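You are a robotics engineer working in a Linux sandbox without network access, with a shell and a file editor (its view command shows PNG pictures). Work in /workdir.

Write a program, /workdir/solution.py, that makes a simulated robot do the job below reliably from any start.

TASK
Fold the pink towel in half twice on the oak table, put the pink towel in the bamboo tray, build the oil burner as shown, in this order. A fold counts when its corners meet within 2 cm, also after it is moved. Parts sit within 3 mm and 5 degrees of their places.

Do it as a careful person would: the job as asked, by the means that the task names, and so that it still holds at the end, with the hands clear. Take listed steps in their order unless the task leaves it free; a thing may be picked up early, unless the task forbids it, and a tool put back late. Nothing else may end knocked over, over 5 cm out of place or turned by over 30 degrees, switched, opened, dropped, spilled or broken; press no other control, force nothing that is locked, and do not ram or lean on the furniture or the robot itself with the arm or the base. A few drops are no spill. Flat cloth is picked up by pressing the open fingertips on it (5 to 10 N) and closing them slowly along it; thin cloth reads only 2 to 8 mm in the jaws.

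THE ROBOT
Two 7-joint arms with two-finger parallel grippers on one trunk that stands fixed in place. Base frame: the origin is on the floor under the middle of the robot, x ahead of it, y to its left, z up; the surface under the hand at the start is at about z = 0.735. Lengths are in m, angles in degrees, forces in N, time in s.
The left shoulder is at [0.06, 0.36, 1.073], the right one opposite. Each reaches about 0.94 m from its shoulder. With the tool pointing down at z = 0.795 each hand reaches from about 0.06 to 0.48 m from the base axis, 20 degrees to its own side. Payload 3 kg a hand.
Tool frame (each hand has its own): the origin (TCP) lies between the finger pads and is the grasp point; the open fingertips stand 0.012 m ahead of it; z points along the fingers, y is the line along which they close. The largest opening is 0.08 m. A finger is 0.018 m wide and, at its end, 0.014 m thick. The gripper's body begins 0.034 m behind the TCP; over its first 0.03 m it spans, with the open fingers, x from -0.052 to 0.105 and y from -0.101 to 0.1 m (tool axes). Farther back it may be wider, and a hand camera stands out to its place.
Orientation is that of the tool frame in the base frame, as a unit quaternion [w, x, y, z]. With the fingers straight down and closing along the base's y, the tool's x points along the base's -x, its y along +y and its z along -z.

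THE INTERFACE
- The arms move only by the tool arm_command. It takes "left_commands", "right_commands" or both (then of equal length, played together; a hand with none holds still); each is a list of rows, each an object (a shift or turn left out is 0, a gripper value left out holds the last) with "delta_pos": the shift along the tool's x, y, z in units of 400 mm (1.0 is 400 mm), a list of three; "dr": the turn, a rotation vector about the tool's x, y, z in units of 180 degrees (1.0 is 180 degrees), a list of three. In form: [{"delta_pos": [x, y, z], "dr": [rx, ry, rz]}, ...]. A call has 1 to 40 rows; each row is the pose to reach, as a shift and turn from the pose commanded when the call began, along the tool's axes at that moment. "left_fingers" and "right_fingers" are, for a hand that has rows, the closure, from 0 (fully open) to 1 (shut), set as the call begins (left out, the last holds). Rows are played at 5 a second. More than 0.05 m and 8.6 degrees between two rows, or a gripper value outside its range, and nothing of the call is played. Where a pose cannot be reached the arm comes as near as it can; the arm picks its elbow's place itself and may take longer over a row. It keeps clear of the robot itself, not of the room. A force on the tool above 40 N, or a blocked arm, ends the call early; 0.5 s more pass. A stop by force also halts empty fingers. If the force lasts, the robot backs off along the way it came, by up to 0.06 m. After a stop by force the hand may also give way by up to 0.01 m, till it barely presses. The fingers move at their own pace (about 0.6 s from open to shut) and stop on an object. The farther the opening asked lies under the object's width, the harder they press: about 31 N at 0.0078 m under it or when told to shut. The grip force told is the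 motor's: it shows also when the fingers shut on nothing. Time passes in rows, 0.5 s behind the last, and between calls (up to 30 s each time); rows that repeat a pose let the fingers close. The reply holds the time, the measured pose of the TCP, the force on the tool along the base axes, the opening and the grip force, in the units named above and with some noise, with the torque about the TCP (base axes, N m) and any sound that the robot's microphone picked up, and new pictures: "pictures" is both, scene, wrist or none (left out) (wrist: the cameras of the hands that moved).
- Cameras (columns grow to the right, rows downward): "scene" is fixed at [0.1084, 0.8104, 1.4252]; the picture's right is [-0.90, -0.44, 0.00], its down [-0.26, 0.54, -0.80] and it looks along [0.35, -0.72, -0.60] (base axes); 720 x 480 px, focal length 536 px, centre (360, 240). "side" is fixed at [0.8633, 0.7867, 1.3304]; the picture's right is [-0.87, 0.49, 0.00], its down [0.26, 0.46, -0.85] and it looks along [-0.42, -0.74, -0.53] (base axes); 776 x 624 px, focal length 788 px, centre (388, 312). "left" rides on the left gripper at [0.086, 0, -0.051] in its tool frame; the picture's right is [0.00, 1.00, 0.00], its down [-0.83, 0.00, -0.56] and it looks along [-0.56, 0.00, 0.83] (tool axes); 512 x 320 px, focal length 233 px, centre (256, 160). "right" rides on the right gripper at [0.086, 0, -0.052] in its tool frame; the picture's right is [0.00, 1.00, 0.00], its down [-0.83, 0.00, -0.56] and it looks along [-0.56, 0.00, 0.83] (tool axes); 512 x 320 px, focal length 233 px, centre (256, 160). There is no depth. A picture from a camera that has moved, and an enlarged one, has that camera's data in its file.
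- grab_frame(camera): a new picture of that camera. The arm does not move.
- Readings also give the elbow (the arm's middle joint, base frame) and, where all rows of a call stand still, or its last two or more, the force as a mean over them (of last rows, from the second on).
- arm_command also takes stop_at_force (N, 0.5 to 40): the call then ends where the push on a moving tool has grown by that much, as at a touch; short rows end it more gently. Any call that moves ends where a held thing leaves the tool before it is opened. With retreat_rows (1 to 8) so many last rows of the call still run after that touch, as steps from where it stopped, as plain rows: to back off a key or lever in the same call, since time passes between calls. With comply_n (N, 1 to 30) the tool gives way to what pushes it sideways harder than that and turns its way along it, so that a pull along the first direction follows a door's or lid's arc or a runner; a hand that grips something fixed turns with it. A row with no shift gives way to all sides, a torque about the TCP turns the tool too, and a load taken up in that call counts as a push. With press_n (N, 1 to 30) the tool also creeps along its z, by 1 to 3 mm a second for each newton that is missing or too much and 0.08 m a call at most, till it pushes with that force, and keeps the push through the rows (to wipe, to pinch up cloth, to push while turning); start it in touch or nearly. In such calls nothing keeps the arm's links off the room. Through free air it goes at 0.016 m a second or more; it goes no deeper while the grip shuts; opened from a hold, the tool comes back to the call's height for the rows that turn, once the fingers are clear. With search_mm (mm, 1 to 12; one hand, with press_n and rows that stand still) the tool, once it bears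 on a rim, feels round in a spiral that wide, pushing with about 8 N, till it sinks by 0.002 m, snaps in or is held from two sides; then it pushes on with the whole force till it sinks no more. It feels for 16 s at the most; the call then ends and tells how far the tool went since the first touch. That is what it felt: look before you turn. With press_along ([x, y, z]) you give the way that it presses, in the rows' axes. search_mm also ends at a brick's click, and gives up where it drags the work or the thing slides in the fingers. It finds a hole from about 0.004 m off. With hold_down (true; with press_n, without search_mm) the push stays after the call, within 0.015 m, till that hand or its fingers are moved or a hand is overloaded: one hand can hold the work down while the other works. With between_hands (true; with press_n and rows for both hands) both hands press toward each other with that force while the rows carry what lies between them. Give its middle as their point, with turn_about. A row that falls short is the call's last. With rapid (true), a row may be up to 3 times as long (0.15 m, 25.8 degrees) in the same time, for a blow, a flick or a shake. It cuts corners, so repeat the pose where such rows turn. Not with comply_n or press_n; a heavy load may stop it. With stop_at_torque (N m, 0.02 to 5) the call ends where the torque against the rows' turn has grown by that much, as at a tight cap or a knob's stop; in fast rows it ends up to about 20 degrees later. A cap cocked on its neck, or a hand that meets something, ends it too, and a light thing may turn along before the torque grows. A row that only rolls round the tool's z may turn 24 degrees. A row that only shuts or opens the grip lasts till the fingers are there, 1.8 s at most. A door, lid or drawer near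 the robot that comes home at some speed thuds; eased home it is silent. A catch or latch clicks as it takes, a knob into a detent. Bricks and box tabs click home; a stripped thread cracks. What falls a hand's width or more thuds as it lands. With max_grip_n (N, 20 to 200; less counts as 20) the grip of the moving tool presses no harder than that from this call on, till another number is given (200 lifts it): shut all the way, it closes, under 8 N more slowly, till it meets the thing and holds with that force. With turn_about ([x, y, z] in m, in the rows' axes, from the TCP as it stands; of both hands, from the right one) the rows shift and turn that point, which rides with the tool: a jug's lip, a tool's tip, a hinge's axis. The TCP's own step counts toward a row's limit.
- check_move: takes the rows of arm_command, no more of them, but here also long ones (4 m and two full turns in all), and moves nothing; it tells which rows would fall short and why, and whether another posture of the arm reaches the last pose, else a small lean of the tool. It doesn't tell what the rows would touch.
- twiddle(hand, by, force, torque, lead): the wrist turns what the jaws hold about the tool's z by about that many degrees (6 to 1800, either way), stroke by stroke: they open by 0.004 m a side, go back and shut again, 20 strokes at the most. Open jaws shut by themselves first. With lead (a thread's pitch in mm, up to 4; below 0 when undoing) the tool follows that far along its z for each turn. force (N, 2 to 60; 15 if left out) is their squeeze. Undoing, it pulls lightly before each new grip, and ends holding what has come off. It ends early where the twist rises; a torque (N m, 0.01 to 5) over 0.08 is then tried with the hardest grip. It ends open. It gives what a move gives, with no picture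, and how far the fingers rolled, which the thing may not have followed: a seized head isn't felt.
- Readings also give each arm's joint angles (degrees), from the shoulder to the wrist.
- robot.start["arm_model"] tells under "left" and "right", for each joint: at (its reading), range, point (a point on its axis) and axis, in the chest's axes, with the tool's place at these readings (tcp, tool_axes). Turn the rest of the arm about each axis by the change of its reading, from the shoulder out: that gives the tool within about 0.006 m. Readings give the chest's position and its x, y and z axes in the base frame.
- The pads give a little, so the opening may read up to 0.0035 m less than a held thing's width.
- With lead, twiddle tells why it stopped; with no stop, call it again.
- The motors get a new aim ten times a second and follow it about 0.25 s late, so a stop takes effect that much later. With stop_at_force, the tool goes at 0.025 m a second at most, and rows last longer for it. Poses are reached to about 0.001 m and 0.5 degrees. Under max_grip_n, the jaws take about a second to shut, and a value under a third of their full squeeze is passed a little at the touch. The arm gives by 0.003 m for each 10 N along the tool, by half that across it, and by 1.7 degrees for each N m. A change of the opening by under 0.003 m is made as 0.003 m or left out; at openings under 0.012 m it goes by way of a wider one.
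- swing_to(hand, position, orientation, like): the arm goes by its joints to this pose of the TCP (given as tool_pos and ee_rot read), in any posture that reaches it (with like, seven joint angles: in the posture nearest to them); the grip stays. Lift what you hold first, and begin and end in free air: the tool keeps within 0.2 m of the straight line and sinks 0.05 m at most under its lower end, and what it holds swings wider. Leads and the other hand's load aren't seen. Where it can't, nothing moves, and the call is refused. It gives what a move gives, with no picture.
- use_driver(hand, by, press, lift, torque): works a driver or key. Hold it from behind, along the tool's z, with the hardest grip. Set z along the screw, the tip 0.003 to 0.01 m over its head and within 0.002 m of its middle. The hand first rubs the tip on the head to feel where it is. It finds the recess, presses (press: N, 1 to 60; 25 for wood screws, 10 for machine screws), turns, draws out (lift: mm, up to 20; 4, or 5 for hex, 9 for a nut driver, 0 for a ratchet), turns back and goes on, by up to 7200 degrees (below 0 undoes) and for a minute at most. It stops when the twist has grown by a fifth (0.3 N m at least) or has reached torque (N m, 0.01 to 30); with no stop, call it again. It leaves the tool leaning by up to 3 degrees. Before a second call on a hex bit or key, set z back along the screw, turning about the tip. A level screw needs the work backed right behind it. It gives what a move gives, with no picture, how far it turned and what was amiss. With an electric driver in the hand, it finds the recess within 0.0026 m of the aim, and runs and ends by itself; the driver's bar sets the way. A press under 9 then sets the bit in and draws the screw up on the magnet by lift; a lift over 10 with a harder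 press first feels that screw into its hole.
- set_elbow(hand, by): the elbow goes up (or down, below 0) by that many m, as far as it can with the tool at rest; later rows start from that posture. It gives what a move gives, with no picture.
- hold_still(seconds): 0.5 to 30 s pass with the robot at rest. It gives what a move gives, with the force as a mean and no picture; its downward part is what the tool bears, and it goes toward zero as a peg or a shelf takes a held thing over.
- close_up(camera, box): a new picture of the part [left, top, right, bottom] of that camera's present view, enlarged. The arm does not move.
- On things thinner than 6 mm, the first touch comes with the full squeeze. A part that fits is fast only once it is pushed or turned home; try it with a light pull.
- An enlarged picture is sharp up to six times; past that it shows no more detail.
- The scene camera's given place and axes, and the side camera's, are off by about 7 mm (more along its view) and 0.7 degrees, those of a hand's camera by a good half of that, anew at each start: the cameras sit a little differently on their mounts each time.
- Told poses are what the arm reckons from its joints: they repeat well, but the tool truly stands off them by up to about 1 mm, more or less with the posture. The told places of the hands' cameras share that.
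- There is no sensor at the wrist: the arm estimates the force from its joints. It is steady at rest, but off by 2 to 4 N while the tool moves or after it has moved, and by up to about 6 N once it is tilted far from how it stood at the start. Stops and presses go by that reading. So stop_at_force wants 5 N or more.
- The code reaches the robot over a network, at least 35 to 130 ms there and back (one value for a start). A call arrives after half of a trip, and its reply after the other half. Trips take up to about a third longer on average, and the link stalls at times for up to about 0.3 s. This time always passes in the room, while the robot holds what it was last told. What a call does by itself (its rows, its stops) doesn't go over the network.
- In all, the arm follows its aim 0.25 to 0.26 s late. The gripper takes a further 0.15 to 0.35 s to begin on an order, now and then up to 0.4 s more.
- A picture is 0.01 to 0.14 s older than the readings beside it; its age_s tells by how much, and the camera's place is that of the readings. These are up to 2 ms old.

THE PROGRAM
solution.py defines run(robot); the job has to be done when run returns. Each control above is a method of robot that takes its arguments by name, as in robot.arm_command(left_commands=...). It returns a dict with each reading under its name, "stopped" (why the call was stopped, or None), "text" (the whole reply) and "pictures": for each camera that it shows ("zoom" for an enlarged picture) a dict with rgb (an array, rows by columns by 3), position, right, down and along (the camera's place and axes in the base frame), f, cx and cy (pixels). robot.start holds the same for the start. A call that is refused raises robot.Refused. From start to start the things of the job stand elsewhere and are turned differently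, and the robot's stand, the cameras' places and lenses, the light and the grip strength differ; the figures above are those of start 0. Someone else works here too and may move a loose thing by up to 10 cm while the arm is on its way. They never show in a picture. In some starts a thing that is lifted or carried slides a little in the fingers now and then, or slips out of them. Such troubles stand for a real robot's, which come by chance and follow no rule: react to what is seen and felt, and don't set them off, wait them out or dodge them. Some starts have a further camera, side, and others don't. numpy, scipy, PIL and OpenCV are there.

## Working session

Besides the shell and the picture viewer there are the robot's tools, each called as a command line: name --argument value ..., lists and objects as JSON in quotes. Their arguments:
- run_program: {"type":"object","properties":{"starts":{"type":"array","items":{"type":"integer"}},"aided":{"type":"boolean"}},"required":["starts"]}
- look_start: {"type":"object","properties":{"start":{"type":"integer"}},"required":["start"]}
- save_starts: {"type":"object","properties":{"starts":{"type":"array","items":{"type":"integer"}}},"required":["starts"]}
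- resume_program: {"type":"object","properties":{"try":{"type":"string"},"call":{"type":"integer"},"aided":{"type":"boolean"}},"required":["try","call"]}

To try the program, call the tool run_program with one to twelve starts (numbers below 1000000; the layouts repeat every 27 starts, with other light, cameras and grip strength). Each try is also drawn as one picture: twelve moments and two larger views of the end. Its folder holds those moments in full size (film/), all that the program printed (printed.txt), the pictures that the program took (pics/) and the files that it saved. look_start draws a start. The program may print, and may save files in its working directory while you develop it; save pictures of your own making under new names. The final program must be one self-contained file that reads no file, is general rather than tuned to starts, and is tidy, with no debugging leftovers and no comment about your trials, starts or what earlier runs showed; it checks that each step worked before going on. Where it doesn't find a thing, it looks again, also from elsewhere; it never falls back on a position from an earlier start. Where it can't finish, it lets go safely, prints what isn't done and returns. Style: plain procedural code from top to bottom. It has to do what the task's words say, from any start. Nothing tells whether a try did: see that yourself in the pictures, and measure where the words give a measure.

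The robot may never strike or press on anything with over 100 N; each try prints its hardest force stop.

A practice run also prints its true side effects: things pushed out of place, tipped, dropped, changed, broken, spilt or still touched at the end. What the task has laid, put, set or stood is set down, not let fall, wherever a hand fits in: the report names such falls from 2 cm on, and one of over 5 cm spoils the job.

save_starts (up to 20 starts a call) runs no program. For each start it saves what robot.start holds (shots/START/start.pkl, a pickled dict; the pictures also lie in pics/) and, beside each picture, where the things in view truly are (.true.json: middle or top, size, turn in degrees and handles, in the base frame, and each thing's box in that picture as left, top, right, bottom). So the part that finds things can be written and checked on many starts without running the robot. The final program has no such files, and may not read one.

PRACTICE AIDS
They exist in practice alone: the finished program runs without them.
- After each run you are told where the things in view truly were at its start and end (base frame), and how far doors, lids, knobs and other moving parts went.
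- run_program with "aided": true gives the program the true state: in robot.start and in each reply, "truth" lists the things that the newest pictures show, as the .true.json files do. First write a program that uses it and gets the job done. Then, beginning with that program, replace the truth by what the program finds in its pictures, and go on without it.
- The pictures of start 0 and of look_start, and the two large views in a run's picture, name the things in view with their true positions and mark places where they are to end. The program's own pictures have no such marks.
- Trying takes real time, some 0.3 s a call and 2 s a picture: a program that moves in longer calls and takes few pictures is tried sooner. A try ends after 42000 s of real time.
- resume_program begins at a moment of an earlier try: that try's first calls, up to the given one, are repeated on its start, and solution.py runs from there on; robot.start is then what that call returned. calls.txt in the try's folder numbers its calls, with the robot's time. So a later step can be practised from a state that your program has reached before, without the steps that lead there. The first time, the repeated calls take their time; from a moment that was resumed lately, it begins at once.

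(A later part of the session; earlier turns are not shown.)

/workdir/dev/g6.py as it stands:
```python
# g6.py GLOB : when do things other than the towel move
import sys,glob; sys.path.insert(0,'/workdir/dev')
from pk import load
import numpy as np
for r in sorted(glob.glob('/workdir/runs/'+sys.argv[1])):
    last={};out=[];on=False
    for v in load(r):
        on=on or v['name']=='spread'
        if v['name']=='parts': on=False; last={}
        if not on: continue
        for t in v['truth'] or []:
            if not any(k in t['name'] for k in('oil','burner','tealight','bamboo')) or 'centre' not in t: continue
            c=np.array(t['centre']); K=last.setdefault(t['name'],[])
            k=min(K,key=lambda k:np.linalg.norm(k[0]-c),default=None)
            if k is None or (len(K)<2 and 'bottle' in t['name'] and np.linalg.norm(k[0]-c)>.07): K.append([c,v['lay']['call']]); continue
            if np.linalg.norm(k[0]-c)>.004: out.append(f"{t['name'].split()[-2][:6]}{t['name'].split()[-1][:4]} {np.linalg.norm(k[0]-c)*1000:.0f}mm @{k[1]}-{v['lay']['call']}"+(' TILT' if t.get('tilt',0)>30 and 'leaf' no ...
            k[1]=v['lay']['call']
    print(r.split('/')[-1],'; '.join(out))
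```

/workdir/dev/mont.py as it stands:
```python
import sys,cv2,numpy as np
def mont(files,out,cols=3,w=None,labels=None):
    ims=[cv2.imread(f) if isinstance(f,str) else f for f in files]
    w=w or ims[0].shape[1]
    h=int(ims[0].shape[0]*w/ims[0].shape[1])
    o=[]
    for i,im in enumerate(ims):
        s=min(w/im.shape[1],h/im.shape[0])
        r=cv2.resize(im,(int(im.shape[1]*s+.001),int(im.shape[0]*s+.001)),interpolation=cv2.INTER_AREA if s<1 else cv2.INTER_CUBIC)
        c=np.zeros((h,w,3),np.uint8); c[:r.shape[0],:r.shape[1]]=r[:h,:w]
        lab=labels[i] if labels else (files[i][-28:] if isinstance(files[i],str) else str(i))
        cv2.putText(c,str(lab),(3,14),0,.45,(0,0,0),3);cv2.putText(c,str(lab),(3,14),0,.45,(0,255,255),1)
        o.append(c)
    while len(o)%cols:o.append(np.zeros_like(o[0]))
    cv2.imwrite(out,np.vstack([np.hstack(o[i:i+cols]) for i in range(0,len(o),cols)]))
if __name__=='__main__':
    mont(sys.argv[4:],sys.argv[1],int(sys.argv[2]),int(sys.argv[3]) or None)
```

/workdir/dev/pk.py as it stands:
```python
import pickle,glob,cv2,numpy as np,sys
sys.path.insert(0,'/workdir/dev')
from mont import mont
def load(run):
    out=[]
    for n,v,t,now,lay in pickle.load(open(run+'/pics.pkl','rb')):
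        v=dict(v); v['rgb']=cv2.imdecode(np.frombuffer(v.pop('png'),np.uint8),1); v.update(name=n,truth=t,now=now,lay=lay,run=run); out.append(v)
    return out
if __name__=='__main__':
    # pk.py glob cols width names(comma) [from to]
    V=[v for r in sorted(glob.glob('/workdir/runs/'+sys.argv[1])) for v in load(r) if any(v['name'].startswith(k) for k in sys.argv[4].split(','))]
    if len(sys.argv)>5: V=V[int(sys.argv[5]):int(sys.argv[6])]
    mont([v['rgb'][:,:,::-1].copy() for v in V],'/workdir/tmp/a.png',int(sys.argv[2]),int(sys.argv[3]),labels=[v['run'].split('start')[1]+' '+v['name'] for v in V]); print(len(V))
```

```bash
cd /workdir && python3 dev/tt.py '058*' 1300; python3 dev/g6.py '058*'
```

```text
== 058_start13 
@36 S.35 BB194 1l(3) 1r(1) T479 <l:.85,.05 2,4> 1l(1) m1.0 T357 
@89 S.86 PP402 T363 @119 BEF L 25,-10,29 R 28,-1,39 
@125 STR L -4,-10 R 10,6 [413,154 .95] e8.9 D71/14 @140 BEF 10,7,24 2,64,54 9,76,40 hand 65,46 
@143 PAC spread 17 : 5,4 -9,-5 -8,3 [210,161 .95] b11.8 
@158 TRA spread 23 : 1,2 -19,-8 -22,0 [213,165 .93] teal:0.8/.90(0,747,0) !STOP:the left tool went since the first touch@194 chim:3.3/.69(0,747,1) chim:0.4/.62(0,747,0) dish:0.4/.75(0,808,0) bott:0.4/.62(0,747,61) bott:0.8/.58(0,747,59) 
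END t 481.8 calls 255
== 058_start2 
@47 S.34 BB254 b6.7 T304 
@76 S.87 PB374 T361 
@110 S.86 PP395 e7.8 T363 @143 BEF L 24,-15,25 R 28,-7,27 
@150 STR L -8,-11 R 10,-3 [416,153 .94] e9.2 D71/14 @165 BEF 10,-2,9 -3,73,51 8,82,39 hand 60,49 
@168 PAC spread 26 : 11,-2 -15,1 -10,11 [203,163 .95] !F40@176 b16.3 
@184 TRA spread 30 : 4,-6 -23,-5 -24,4 [210,167 .93] teal:0.9/.93(0,747,1) chim:6.9/.18(0,747,0) chim:5.2/.20(0,747,1) chim:5.8/.24(0,747,1) chim:4.9/.23(0,747,0) chim:6.0/.17(0,747,1) chim:4.7/.20(0,747,1) 
Not done: the chimney does not sit in its place 
END t 515.5 calls 297
== 058_start3 
@47 S.34 BB254 T315 
@76 S.9 PP390 m1.1 T357 @107 BEF L 30,-7,25 R 27,-5,35 
@113 STR L -16,-10 R -18,-4 [426,161 .90] e7.2 D72/14 @128 BEF -18,-3,4 -7,21,68 9,51,52 hand 50,43 
@131 PAC spread 23 : -17,-4 -21,-9 -5,4 [203,162 .94] b11.2 
@146 TRA spread 30 : -19,-4 -25,-16 -17,1 [214,158 .88] teal:0.5/.92(0,747,0) chim:1.1/.66(0,747,1) dish:0.2/.72(0,808,1) !slip@206 bott:0.5/.57(0,747,60) bott:0.7/.70(0,747,60) 
END t 437.1 calls 247
== 058_start4 
@36 S.33 BB249 b6.8 T342 
@65 S.87 PP396 e6.8 T367 @97 BEF L 21,-9,35 R 27,-10,25 
@105 STR L -5,-18 R -11,-6 [422,154 .93] e7.9 D70/14 @120 BEF -11,-5,8 -7,5,43 9,17,51 hand 57,32 
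@123 PAC spread 13 : -10,-5 -13,0 -6,6 [204,156 .95] b12.1 
@139 TRA spread 22 : -9,-9 -17,-8 -22,-3 [211,160 .90] teal:0.7/.93(0,747,1) chim:0.3/.71(0,747,0) dish:1.7/.77(0,808,1) bott:0.7/.65(0,747,61) !STOP:the left tool went since the first touch@217 bott:5.0/.64(0,747,61) !STOP:the left tool went since the first touch@232 bott:2.2/.68(0,747,60) 
END t 440.9 calls 237
== 058_start5 
@36 S.32 BB256 m1.1 T315 
@66 S.84 PB395 T359 
@98 S.86 PP399 e7.0 T356 @129 BEF L 14,-19,25 R 28,-12,39 
@136 STR L -27,-15 R 6,-7 [436,155 .91] 
@138 S.52 1l(118) 
@145 S.52 1l(122) 
@151 S.52 1l(122) b2.2 1r(6) T465 <l:.05,.02 88,5> 1l(25) b7.3 T480 <r:.14,.72 3,1> 1r(2) T328 
@229 S.83 BP401 e6.5 T357 
@263 S.88 BB400 T366 
@296 S.85 BB396 T372 
@327 S.81 PP401 e7.0 T367 @357 BEF L 26,-13,38 R 28,-6,32 
@365 STR L 5,-19 R -1,6 [427,160 .90] e7.2 D55/5 @380 BEF -1,5,13 -13,25,28 12,65,55 hand 48,42 
@383 PAC spread 35 : 0,4 -13,21 -24,25 [203,169 .93] b12.4 m1.2 
@399 TRA spread 181 : -105,-147 -113,-125 -123,-120 [222,165 .89] b9.5 
@414 TRA spread 173 : -52,-143 -73,-133 -96,-144 [211,158 .89] b7.5 
@431 TRA spread 175 : -56,-118 -75,-123 -102,-142 [217,158 .90] b8.3 
@446 TRA spread 176 : -46,-110 -47,-146 -78,-158 [217,157 .87] teal:0.3/.92(0,747,0) chim:0.2/.28(0,747,0) chim:0.1/.32(0,747,0) dish:0.9/.43(0,808,1) bott:1.5/.61(0,747,60) bott:1.2/.50(0,747,60) 
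END t 1037.3 calls 544
== 058_start6 
@47 S.33 BB257 b7.0 T326 
@76 S.82 PB363 m1.0 T363 
@114 S.88 PP399 e0.0 T360 @158 BEF L 21,-13,29 R 28,2,27 
@166 STR L 18,16 R -0,-4 [419,162 .89] e7.0 D71/14 @182 BEF -0,-3,9 24,71,37 -2,6,55 hand 56,42 
@187 PAC spread 16 : -1,-3 1,1 -8,-12 [207,156 .95] !F40@198 b8.8 
@204 PAC spread 14 : -0,-4 -4,2 -11,-8 [208,156 .92] b8.8 
@221 PAC spread 16 : -0,-6 -3,0 -12,-10 [210,158 .89] b8.0 
@239 TRA spread 23 : 2,-15 -7,1 -20,-10 [213,162 .93] teal:1.4/.88(0,747,1) chim:0.9/.30(0,747,0) pre-dish.11/66.8 !slip@297 dish:1.6/.53(0,808,1) bott:1.0/.57(0,747,59) !STOP:the left tool went since the first touch@349 bott:4.7/.71(0,747,60) bott:0.6/.69(0,747,61) 
END t 683.7 calls 369
058_start13 
058_start2 
058_start3 
058_start4 
058_start5 unlitteal 93mm @229-233; burnerbase 5mm @367-377; partstray 9mm @367-377; bambootray 11mm @418-431; bambootray 24mm @435-446
058_start6 
```

```bash
cd /workdir && cat > dev/g8.py <<'EOF'
import sys,glob,re; sys.path.insert(0,'/workdir/dev')
from pk import load
from mont import mont
I=[]
for r in sorted(glob.glob('/workdir/runs/058*')):
    E=re.findall(r'STRIP L (-?\d+),\S+ R (-?\d+)',open(r+'/log.txt').read()); V=[v for v in load(r) if v['name']=='before1']
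    for k,v in enumerate(V): I.append((int(E[k//2][k%2]),v['rgb'][60:320,126:386,::-1][:,::1 if v['hand']=='left' else -1].copy(),r.split('start')[1]+v['hand'][0]+f" g{v['gap']*1000:.1f}"))
I.sort(key=lambda x:x[0]); mont([i[1] for i in I],'/workdir/tmp/a.png',7,230,labels=[f'{i[0]} {i[2]}' for i in I])
EOF
python3 dev/g8.py
```

```text
(no output)
```

View /workdir/tmp/a.png

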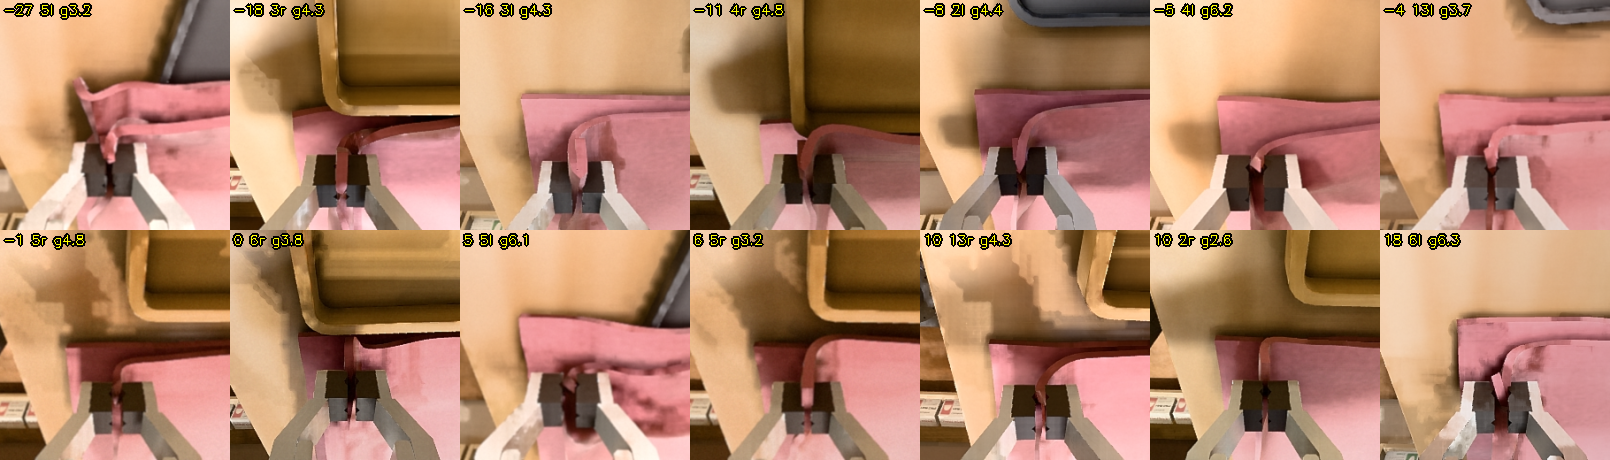

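```bash
cd /workdir && wc -l src/*.py dev/*.py && cat src/a_head.py src/b_motion.py
```

```text
    38 src/a_head.py
   311 src/b_motion.py
   149 src/c_see.py
   202 src/d_fit.py
   128 src/e_survey.py
   213 src/f_parts.py
   436 src/g_towel.py
    15 src/h_main.py
    31 dev/aid.py
    59 dev/b1.py
    83 dev/c0.py
    14 dev/c1.py
     6 dev/calls.py
    24 dev/col.py
     7 dev/crop.py
    11 dev/devlib.py
    18 dev/e1.py
    33 dev/e10.py
    16 dev/e11.py
    11 dev/e12.py
     9 dev/e13.py
    15 dev/e14.py
    27 dev/e2.py
    20 dev/e3.py
    23 dev/e4.py
    16 dev/e5.py
    23 dev/e6.py
    30 dev/e7.py
    52 dev/e8.py
    23 dev/e9.py
    29 dev/free.py
    22 dev/g1.py
    30 dev/g2.py
    12 dev/g3.py
    21 dev/g4.py
    10 dev/g5.py
    18 dev/g6.py
     7 dev/g7.py
     8 dev/g8.py
    17 dev/h2.py
    18 dev/heaps.py
    81 dev/hooks.py
   137 dev/k1.py
    41 dev/kit.py
    40 dev/lay.py
     1 dev/layouts.py
    52 dev/lib0.py
     9 dev/loop.py
    17 dev/mont.py
     1 dev/nob.py
    40 dev/off.py
    13 dev/pk.py
    21 dev/res.py
    37 dev/room.py
    19 dev/shear.py
    12 dev/show.py
    18 dev/st.py
    12 dev/t1.py
    13 dev/t10.py
    38 dev/t2.py
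    15 dev/t3.py
    21 dev/t4.py
    31 dev/t5.py
    19 dev/t6.py
    12 dev/t7.py
    22 dev/t8.py
    12 dev/t9.py
    20 dev/tab.py
    14 dev/tl.py
    27 dev/tt.py
    12 dev/x1.py
    29 dev/x2.py
    12 dev/x3.py
    13 dev/x4.py
     8 dev/x5.py
    11 dev/y1.py
    20 dev/z1.py
     6 dev/z2.py
    15 dev/z3.py
    15 dev/z4.py
    16 dev/z5.py
    12 dev/z6.py
  3199 total
"""Fold a towel twice, lay it in the bamboo tray, then build the oil burner."""
import cv2
import numpy as np
from scipy import ndimage, optimize, spatial
from scipy.spatial.transform import Rotation

HANDS = ('left', 'right')
SIDE = {'left': 1, 'right': -1}
OTHER = {'left': 'right', 'right': 'left'}
TABLE = 0.735
UP = np.array([0.0, 0.0, 1.0])
ORIGIN = np.zeros(3)
CAMERA = np.array([0.086, 0.0, -0.0515])
CELL = 0.002
TEAL = (-1.3, 2, 0)

# The towel's sides, and how far from its corners it is pinched.
LONG, SHORT, INSET = 0.394, 0.292, 0.02

# Radius and height of each part, the radius where it is gripped, how far under its top the grasp point lies,
# and the mix of red, green and blue in which it is brighter than its surroundings.
PARTS = {
    'tealight': dict(radius=0.019, height=0.016, held=0.019, depth=-0.002, colour=(0, 0, 1)),
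    'chimney': dict(radius=0.029, height=0.068, held=0.029, depth=0.010, colour=TEAL),
    'dish': dict(radius=0.029, height=0.021, held=0.029, depth=0.002, colour=(0, 0, 1)),
    'bottle': dict(radius=0.0125, height=0.061, held=0.010, depth=0.004),
}

ORDER = ('tealight', 'chimney', 'dish', 'bottle', 'bottle')

state = {}
world = {}


class Trouble(Exception):
    """A step that cannot be finished."""


# ---------------------------------------------------------------- geometry

def unit(v):
    v = np.asarray(v, float)
    return v / np.linalg.norm(v)


def at(p, z):
    return np.array([p[0], p[1], z], float)


def heading(degrees):
    return np.array([np.cos(np.radians(degrees)), np.sin(np.radians(degrees)), 0.0])


def bearing(v):
    return np.degrees(np.arctan2(v[1], v[0]))


def apart(a, b):
    return float(np.hypot(a[0] - b[0], a[1] - b[1]))


def down(yaw=0.0, pitch=0.0):
    """Fingers down. At yaw 0 the camera is on the robot's side; at pitch 34 it looks straight down."""
    return Rotation.from_euler('ZY', [yaw, 180 + pitch], degrees=True).as_matrix()


def leaned(R, toward, degrees):
    """The orientation R with the top of the hand leaned toward a level direction."""
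    return Rotation.from_rotvec(np.cross(UP, unit(at(toward, 0))) * np.radians(degrees)).as_matrix() @ R


def yaw_of(hand, R):
    """The hand's yaw, counted within the range of its wrist."""
    middle = -60 * SIDE[hand]
    return middle + (bearing(R[:, 1]) - 90 - middle + 180) % 360 - 180


def ring(centre, radius, count=16):
    angles = np.linspace(0, 2 * np.pi, count, endpoint=False)
    return np.asarray(centre, float) + radius * np.stack([np.cos(angles), np.sin(angles), 0 * angles], 1)


def outline(corners, count=20):
    return np.concatenate([np.linspace(a, b, count, endpoint=False)
                           for a, b in zip(corners, np.roll(corners, -1, 0))])


def rectangle(centre, yaw, length, width):
    u, v = heading(yaw) * length / 2, heading(yaw + 90) * width / 2
    return np.asarray(centre, float) + np.array([u + v, -u + v, -u - v, u - v])


def inside(points, centre, yaw, length, width):
    """How far points lie inside a rectangle; below 0 outside it."""
    offset = np.asarray(points)[..., :2] - centre[:2]
    return np.minimum(length / 2 - np.abs(offset @ heading(yaw)[:2]), width / 2 - np.abs(offset @ heading(yaw + 90)[:2]))


# ---------------------------------------------------------------- moving

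def call(name, **arguments):
    reply = getattr(state['robot'], name)(**arguments)
    if 'left_tool_pos' in reply:
        state['now'] = reply
    return reply


def pose(hand):
    w, x, y, z = state['now'][hand + '_ee_rot']
    return np.array(state['now'][hand + '_tool_pos']), Rotation.from_quat([x, y, z, w]).as_matrix()


def gap(hand):
    return state['now'][hand + '_finger_gap']


def miss(goals):
    """How far the hands are from their goals, in units of 4 mm and 2 degrees."""
    return max(max(np.linalg.norm(p - pose(hand)[0]) / 0.004, np.degrees(Rotation.from_matrix(R.T @ pose(hand)[1]).magnitude()) / 2)
               for hand, (p, R) in goals.items())


def send(paths, openings, options):
    """One arm command. True if nothing stopped it."""
    arguments = dict(options)
    for hand, path in paths.items():
        p0, R0 = pose(hand)
        arguments[hand + '_commands'] = [{'delta_pos': (R0.T @ (p - p0) / 0.4).tolist(),
                                          'dr': (Rotation.from_matrix(R0.T @ R).as_rotvec() / np.pi).tolist()} for p, R in path]
        if openings and hand in openings:
            arguments[hand + '_fingers'] = float(np.clip(1 - openings[hand] / 0.08, 0, 1))
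    reply = call('arm_command', **arguments)
    log_reply(reply, options)  # DEV
    return not reply['stopped']


def play(paths, openings=None, **options):
    """Play a list of poses for each hand. True if nothing stopped them and the last one was reached."""
    for first in range(0, len(next(iter(paths.values()))), 40):
        ends = {hand: path[:first + 40][-1] for hand, path in paths.items()}
        if not send({hand: path[first:first + 40] for hand, path in paths.items()}, openings, options):
            return False
        if 'press_n' not in options and miss(ends) > 1:
            note_miss(ends)  # DEV
            # Rows count from the commanded pose, which lies off the measured one while the hand presses on something.
            if miss(ends) > 4 or not send({hand: [end] for hand, end in ends.items()}, None, {}) or miss(ends) > 1:
                return False
    return True


def between(hand, a, b, share):
    """The pose part way from a to b; the wrist turns the way that its range allows."""
    yaws = [yaw_of(hand, R) for R in (a[1], b[1])]
    tilts = [Rotation.from_matrix(down(yaw).T @ R).as_rotvec() for yaw, R in zip(yaws, (a[1], b[1]))]
    tilt = Rotation.from_rotvec(tilts[0] + (tilts[1] - tilts[0]) * share).as_matrix()
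    return a[0] + (b[0] - a[0]) * share, down(yaws[0] + (yaws[1] - yaws[0]) * share) @ tilt


def move(*stops, step=0.045, rest=0, openings=None, **options):
    """Go along straight lines through stops, each a dict of hand: (position, orientation)."""
    last = {hand: pose(hand) for hand in stops[0]}
    paths = {hand: [] for hand in last}
    for stop in stops:
        count = 1
        for hand, (p, R) in stop.items():
            half = between(hand, last[hand], (p, R), 0.5)[1]
            turn = sum(np.degrees(Rotation.from_matrix(half.T @ end).magnitude()) for end in (last[hand][1], R))
            count = max(count, int(np.ceil(max(np.linalg.norm(p - last[hand][0]) / step, turn / 7.8))))
        for hand in stop:
            paths[hand] += [between(hand, last[hand], stop[hand], (k + 1) / count) for k in range(count)]
        last = stop
    return play({hand: path + path[-1:] * rest for hand, path in paths.items()}, openings, **options)


def stay(hands, rows=1, openings=None, **options):
    return play({hand: [pose(hand)] * rows for hand in hands}, openings, **options)


def shoulder(hand):
    return np.array([0.06, 0.36 * SIDE[hand], 1.073])


def arm_shape(hand, p, R):
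    """With the elbow up: the distance from the shoulder to the wrist, and how far the wrist is bent (degrees)."""
    flange = p - 0.207 * R[:, 2] - shoulder(hand)
    out = unit(at(flange, 0))
    wrist = flange - 0.088 * unit(out - (out @ R[:, 2]) * R[:, 2])
    span = np.linalg.norm(wrist)
    dip = np.arccos(min(1, (span ** 2 + 0.0476) / (0.7856 * span))) - np.arcsin(wrist[2] / span)
    return span, 78 - np.degrees(dip + np.arcsin(out @ R[:, 2]))


def strain(hand, p, R):
    """How far a pose lies outside the arm's easy range (m); 0 within it."""
    span, bend = arm_shape(hand, p, R)
    turn = SIDE[hand] * (yaw_of(hand, R) - bearing(p - shoulder(hand)))
    return max(0, 0.245 - span, span - 0.70, (-12 - bend) / 1000, (turn - 105) / 1000, (-195 - turn) / 1000)


def parking(hand):
    return np.array([0.52, 0.46 * SIDE[hand], 1.1]), down(-60 * SIDE[hand])


def crossing_room(hand, goal, z, points, load):
    """The least room that the hand and the part in it have on the way to a goal at the height z.

    Turning the hand far with a nearly straight wrist winds the forearm up, and counts as a lack of room."""
    ends = [(at(p, max(p[2], z)), R) for p, R in (pose(hand), goal)]
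    turn = abs(yaw_of(hand, goal[1]) - yaw_of(hand, ends[0][1]))
    room = 1.0
    for share in np.linspace(0, 1, 21)[1:-1]:
        p, R = between(hand, *ends, share)
        room = min(room, clearance(p, R, gap(hand), points), 0.015 + (arm_shape(hand, p, R)[1] - min(35, turn / 2)) / 4000)
        if load:
            shape = PARTS[load['kind']]
            high = points[(points[:, 2] > p[2] - shape['height'] - 0.012) & (points[:, 2] < p[2])]
            room = min(room, np.linalg.norm((high - p)[:, :2], axis=1).min(initial=1) - shape['radius'])
    return room


def cross_over(goals, height, openings=None, rest=0, load=None):
    """Rise to this height, or higher if something is in the way, cross over and come down to the goals."""
    if 'bamboo' in world:
        points = obstacles(load)
        height = max(np.arange(height, 1.1, 0.015), default=height,
                     key=lambda z: min(0.015, *(crossing_room(hand, goals[hand], z, points, load) for hand in goals)))
    up, over = {}, {}
    for hand, (p, R) in goals.items():
        p0, R0 = pose(hand)
        up[hand] = at(p0, max(p0[2], height)), R0
        over[hand] = at(p, max(p[2], height)), R
    stops = [stop for stop, before in ((up, {h: pose(h) for h in goals}), (over, up), (goals, over))
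             if stop is over or any(np.linalg.norm(stop[h][0] - before[h][0]) > 0.001 for h in goals)]
    return move(*stops, step=0.03 if load else 0.045, openings=openings, rest=rest)


def unwind(hand):
    """Take an arm up into free air and swing it back into its usual posture."""
    for _ in range(15):
        p, R = pose(hand)
        if p[2] > 0.93:
            break
        out = unit(at(p - shoulder(hand), 0))
        if state['now'][hand + '_joint angles'][5] < -20 and p[2] > 0.8:
            R = leaned(R, -out, 7)
        move({hand: (p + 0.025 * out * (arm_shape(hand, p, R)[0] < 0.25) + 0.04 * UP, R)})
    home = np.array([0.68, 0.28 * SIDE[hand], 1.11])
    cross_over({hand: (home, down())}, 1.05)
    note_joints('unwind', hand)  # DEV
    try:
        call('swing_to', hand=hand, position=home.tolist(), orientation=[0, 0, 1, 0], like=state['robot'].start[hand + '_joint angles'])
    except state['robot'].Refused:
        pass
    note_joints('  to', hand)  # DEV


def raise_elbows(hands):
    """Bring elbows that have drifted sideways back up."""
    for hand in hands:
        if abs(state['now'][hand + '_joint angles'][2]) > 25:
            call('set_elbow', hand=hand, by=0.2)


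def travel(goals, height=0.92, openings=None, rest=0, load=None):
    """Cross over to the goals. Empty hands that fall short are unwound and try once more."""
    raise_elbows(goals)
    if cross_over(goals, height, openings, rest, load):
        raise_elbows(goals)
        return True
    if load or state['now']['stopped']:
        return False
    for hand in goals:
        unwind(hand)
    return cross_over(goals, height, openings, rest)


def rise(hands, by):
    return move({hand: (pose(hand)[0] + UP * by, pose(hand)[1]) for hand in hands}, step=0.025)


def wound_up(hand):
    joints = state['now'][hand + '_joint angles']
    return abs(joints[2]) > 45 or abs(joints[4]) > 80


def park(*hands):
    away = [hand for hand in hands if np.linalg.norm(pose(hand)[0] - parking(hand)[0]) > 0.02]
    for hand in away:
        if wound_up(hand):
            unwind(hand)
        travel({hand: parking(hand)}, 0.95)


# ---------------------------------------------------------------- keeping clear

def leaflet_points(margin=0.0):
    """Points on the face of the leaflet, which leans back from its foot."""
    centre, yaw = world['leaflet']
    foot = centre + np.linspace(-0.21 - margin, 0.21 + margin, 30)[:, None] * heading(yaw + 90)
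    return np.concatenate([foot + rise * (UP + 0.45 * heading(yaw)) for rise in np.arange(0, 0.28 + margin, 0.015)])


def obstacles(skip=None):
    """Points on everything that a hand must not touch."""
    front, middle = world['front'], world['middle']
    heights = np.arange(0.75, 1.25, 0.03)
    points = [[(front - 0.01, y, z) for y in middle + np.arange(0.59, 0.85, 0.03) for z in heights],
              [(x, middle + 0.59, z) for x in front - np.arange(0.01, 0.3, 0.03) for z in heights],
              outline(rectangle(*world['bamboo'], 0.28, 0.226), 30)]
    for z in heights[:12]:
        points += [ring((0.06, y, z), 0.09) for y in (0.36, -0.36)]
    points += [leaflet_points(), world.get('heap', np.empty((0, 3)))]
    if 'tray' in world:
        points.append(outline(rectangle(*world['tray'], 0.268, 0.218), 30))
    if 'base' in world:
        points.append(base_outline(*world['base']))
    for part in world.get('parts', []):
        if part is not skip:
            shape = PARTS[part['kind']]
            points += [ring(part['foot'] + UP * shape['height'] * share, shape['radius']) for share in (0.4, 0.7, 1)]
    return np.concatenate(points)


def clearance(p, R, opening, points):
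    """The least distance from the hand at this pose to the points and to the table."""
    inner = opening / 2
    boxes = np.array([
        [(-0.009, inner, -0.012), (0.009, inner + 0.014, 0.012)],
        [(-0.011, inner, -0.04), (0.011, inner + 0.026, -0.012)],
        [(-0.052, 0, -0.11), (0.035, 0.101, -0.034)],
        [(0.0, 0, -0.11), (0.11, 0.025, -0.034)],
        [(-0.08, 0, -0.3), (0.08, 0.08, -0.11)]])
    local = (points - p) @ R
    local = local[np.abs(local).max(1) < 0.33]
    local[:, 1] = np.abs(local[:, 1])
    outside = np.maximum(np.maximum(boxes[:, :1] - local, local - boxes[:, 1:]), 0)
    lowest = min(p[2] + R[2] @ (x, y, -0.034) for x, y in ((-0.052, 0.1), (-0.052, -0.1), (0.11, 0.025), (0.11, -0.025)))
    return min(np.linalg.norm(outside, axis=2).min(initial=1.0), lowest - TABLE)


def base_outline(centre, yaw, count=12):
    """Points round the top edge of the burner's base."""
    u, v = heading(yaw), heading(yaw + 90)
    angles = np.linspace(-np.pi / 2, np.pi / 2, count)[:, None]
    half = np.concatenate([0.045 * u + 0.04 * (np.cos(angles) * u + np.sin(angles) * v),
                           np.linspace(0.04, -0.04, count // 2)[:, None] * u + 0.04 * v])
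    return centre + np.concatenate([half, -half])
```

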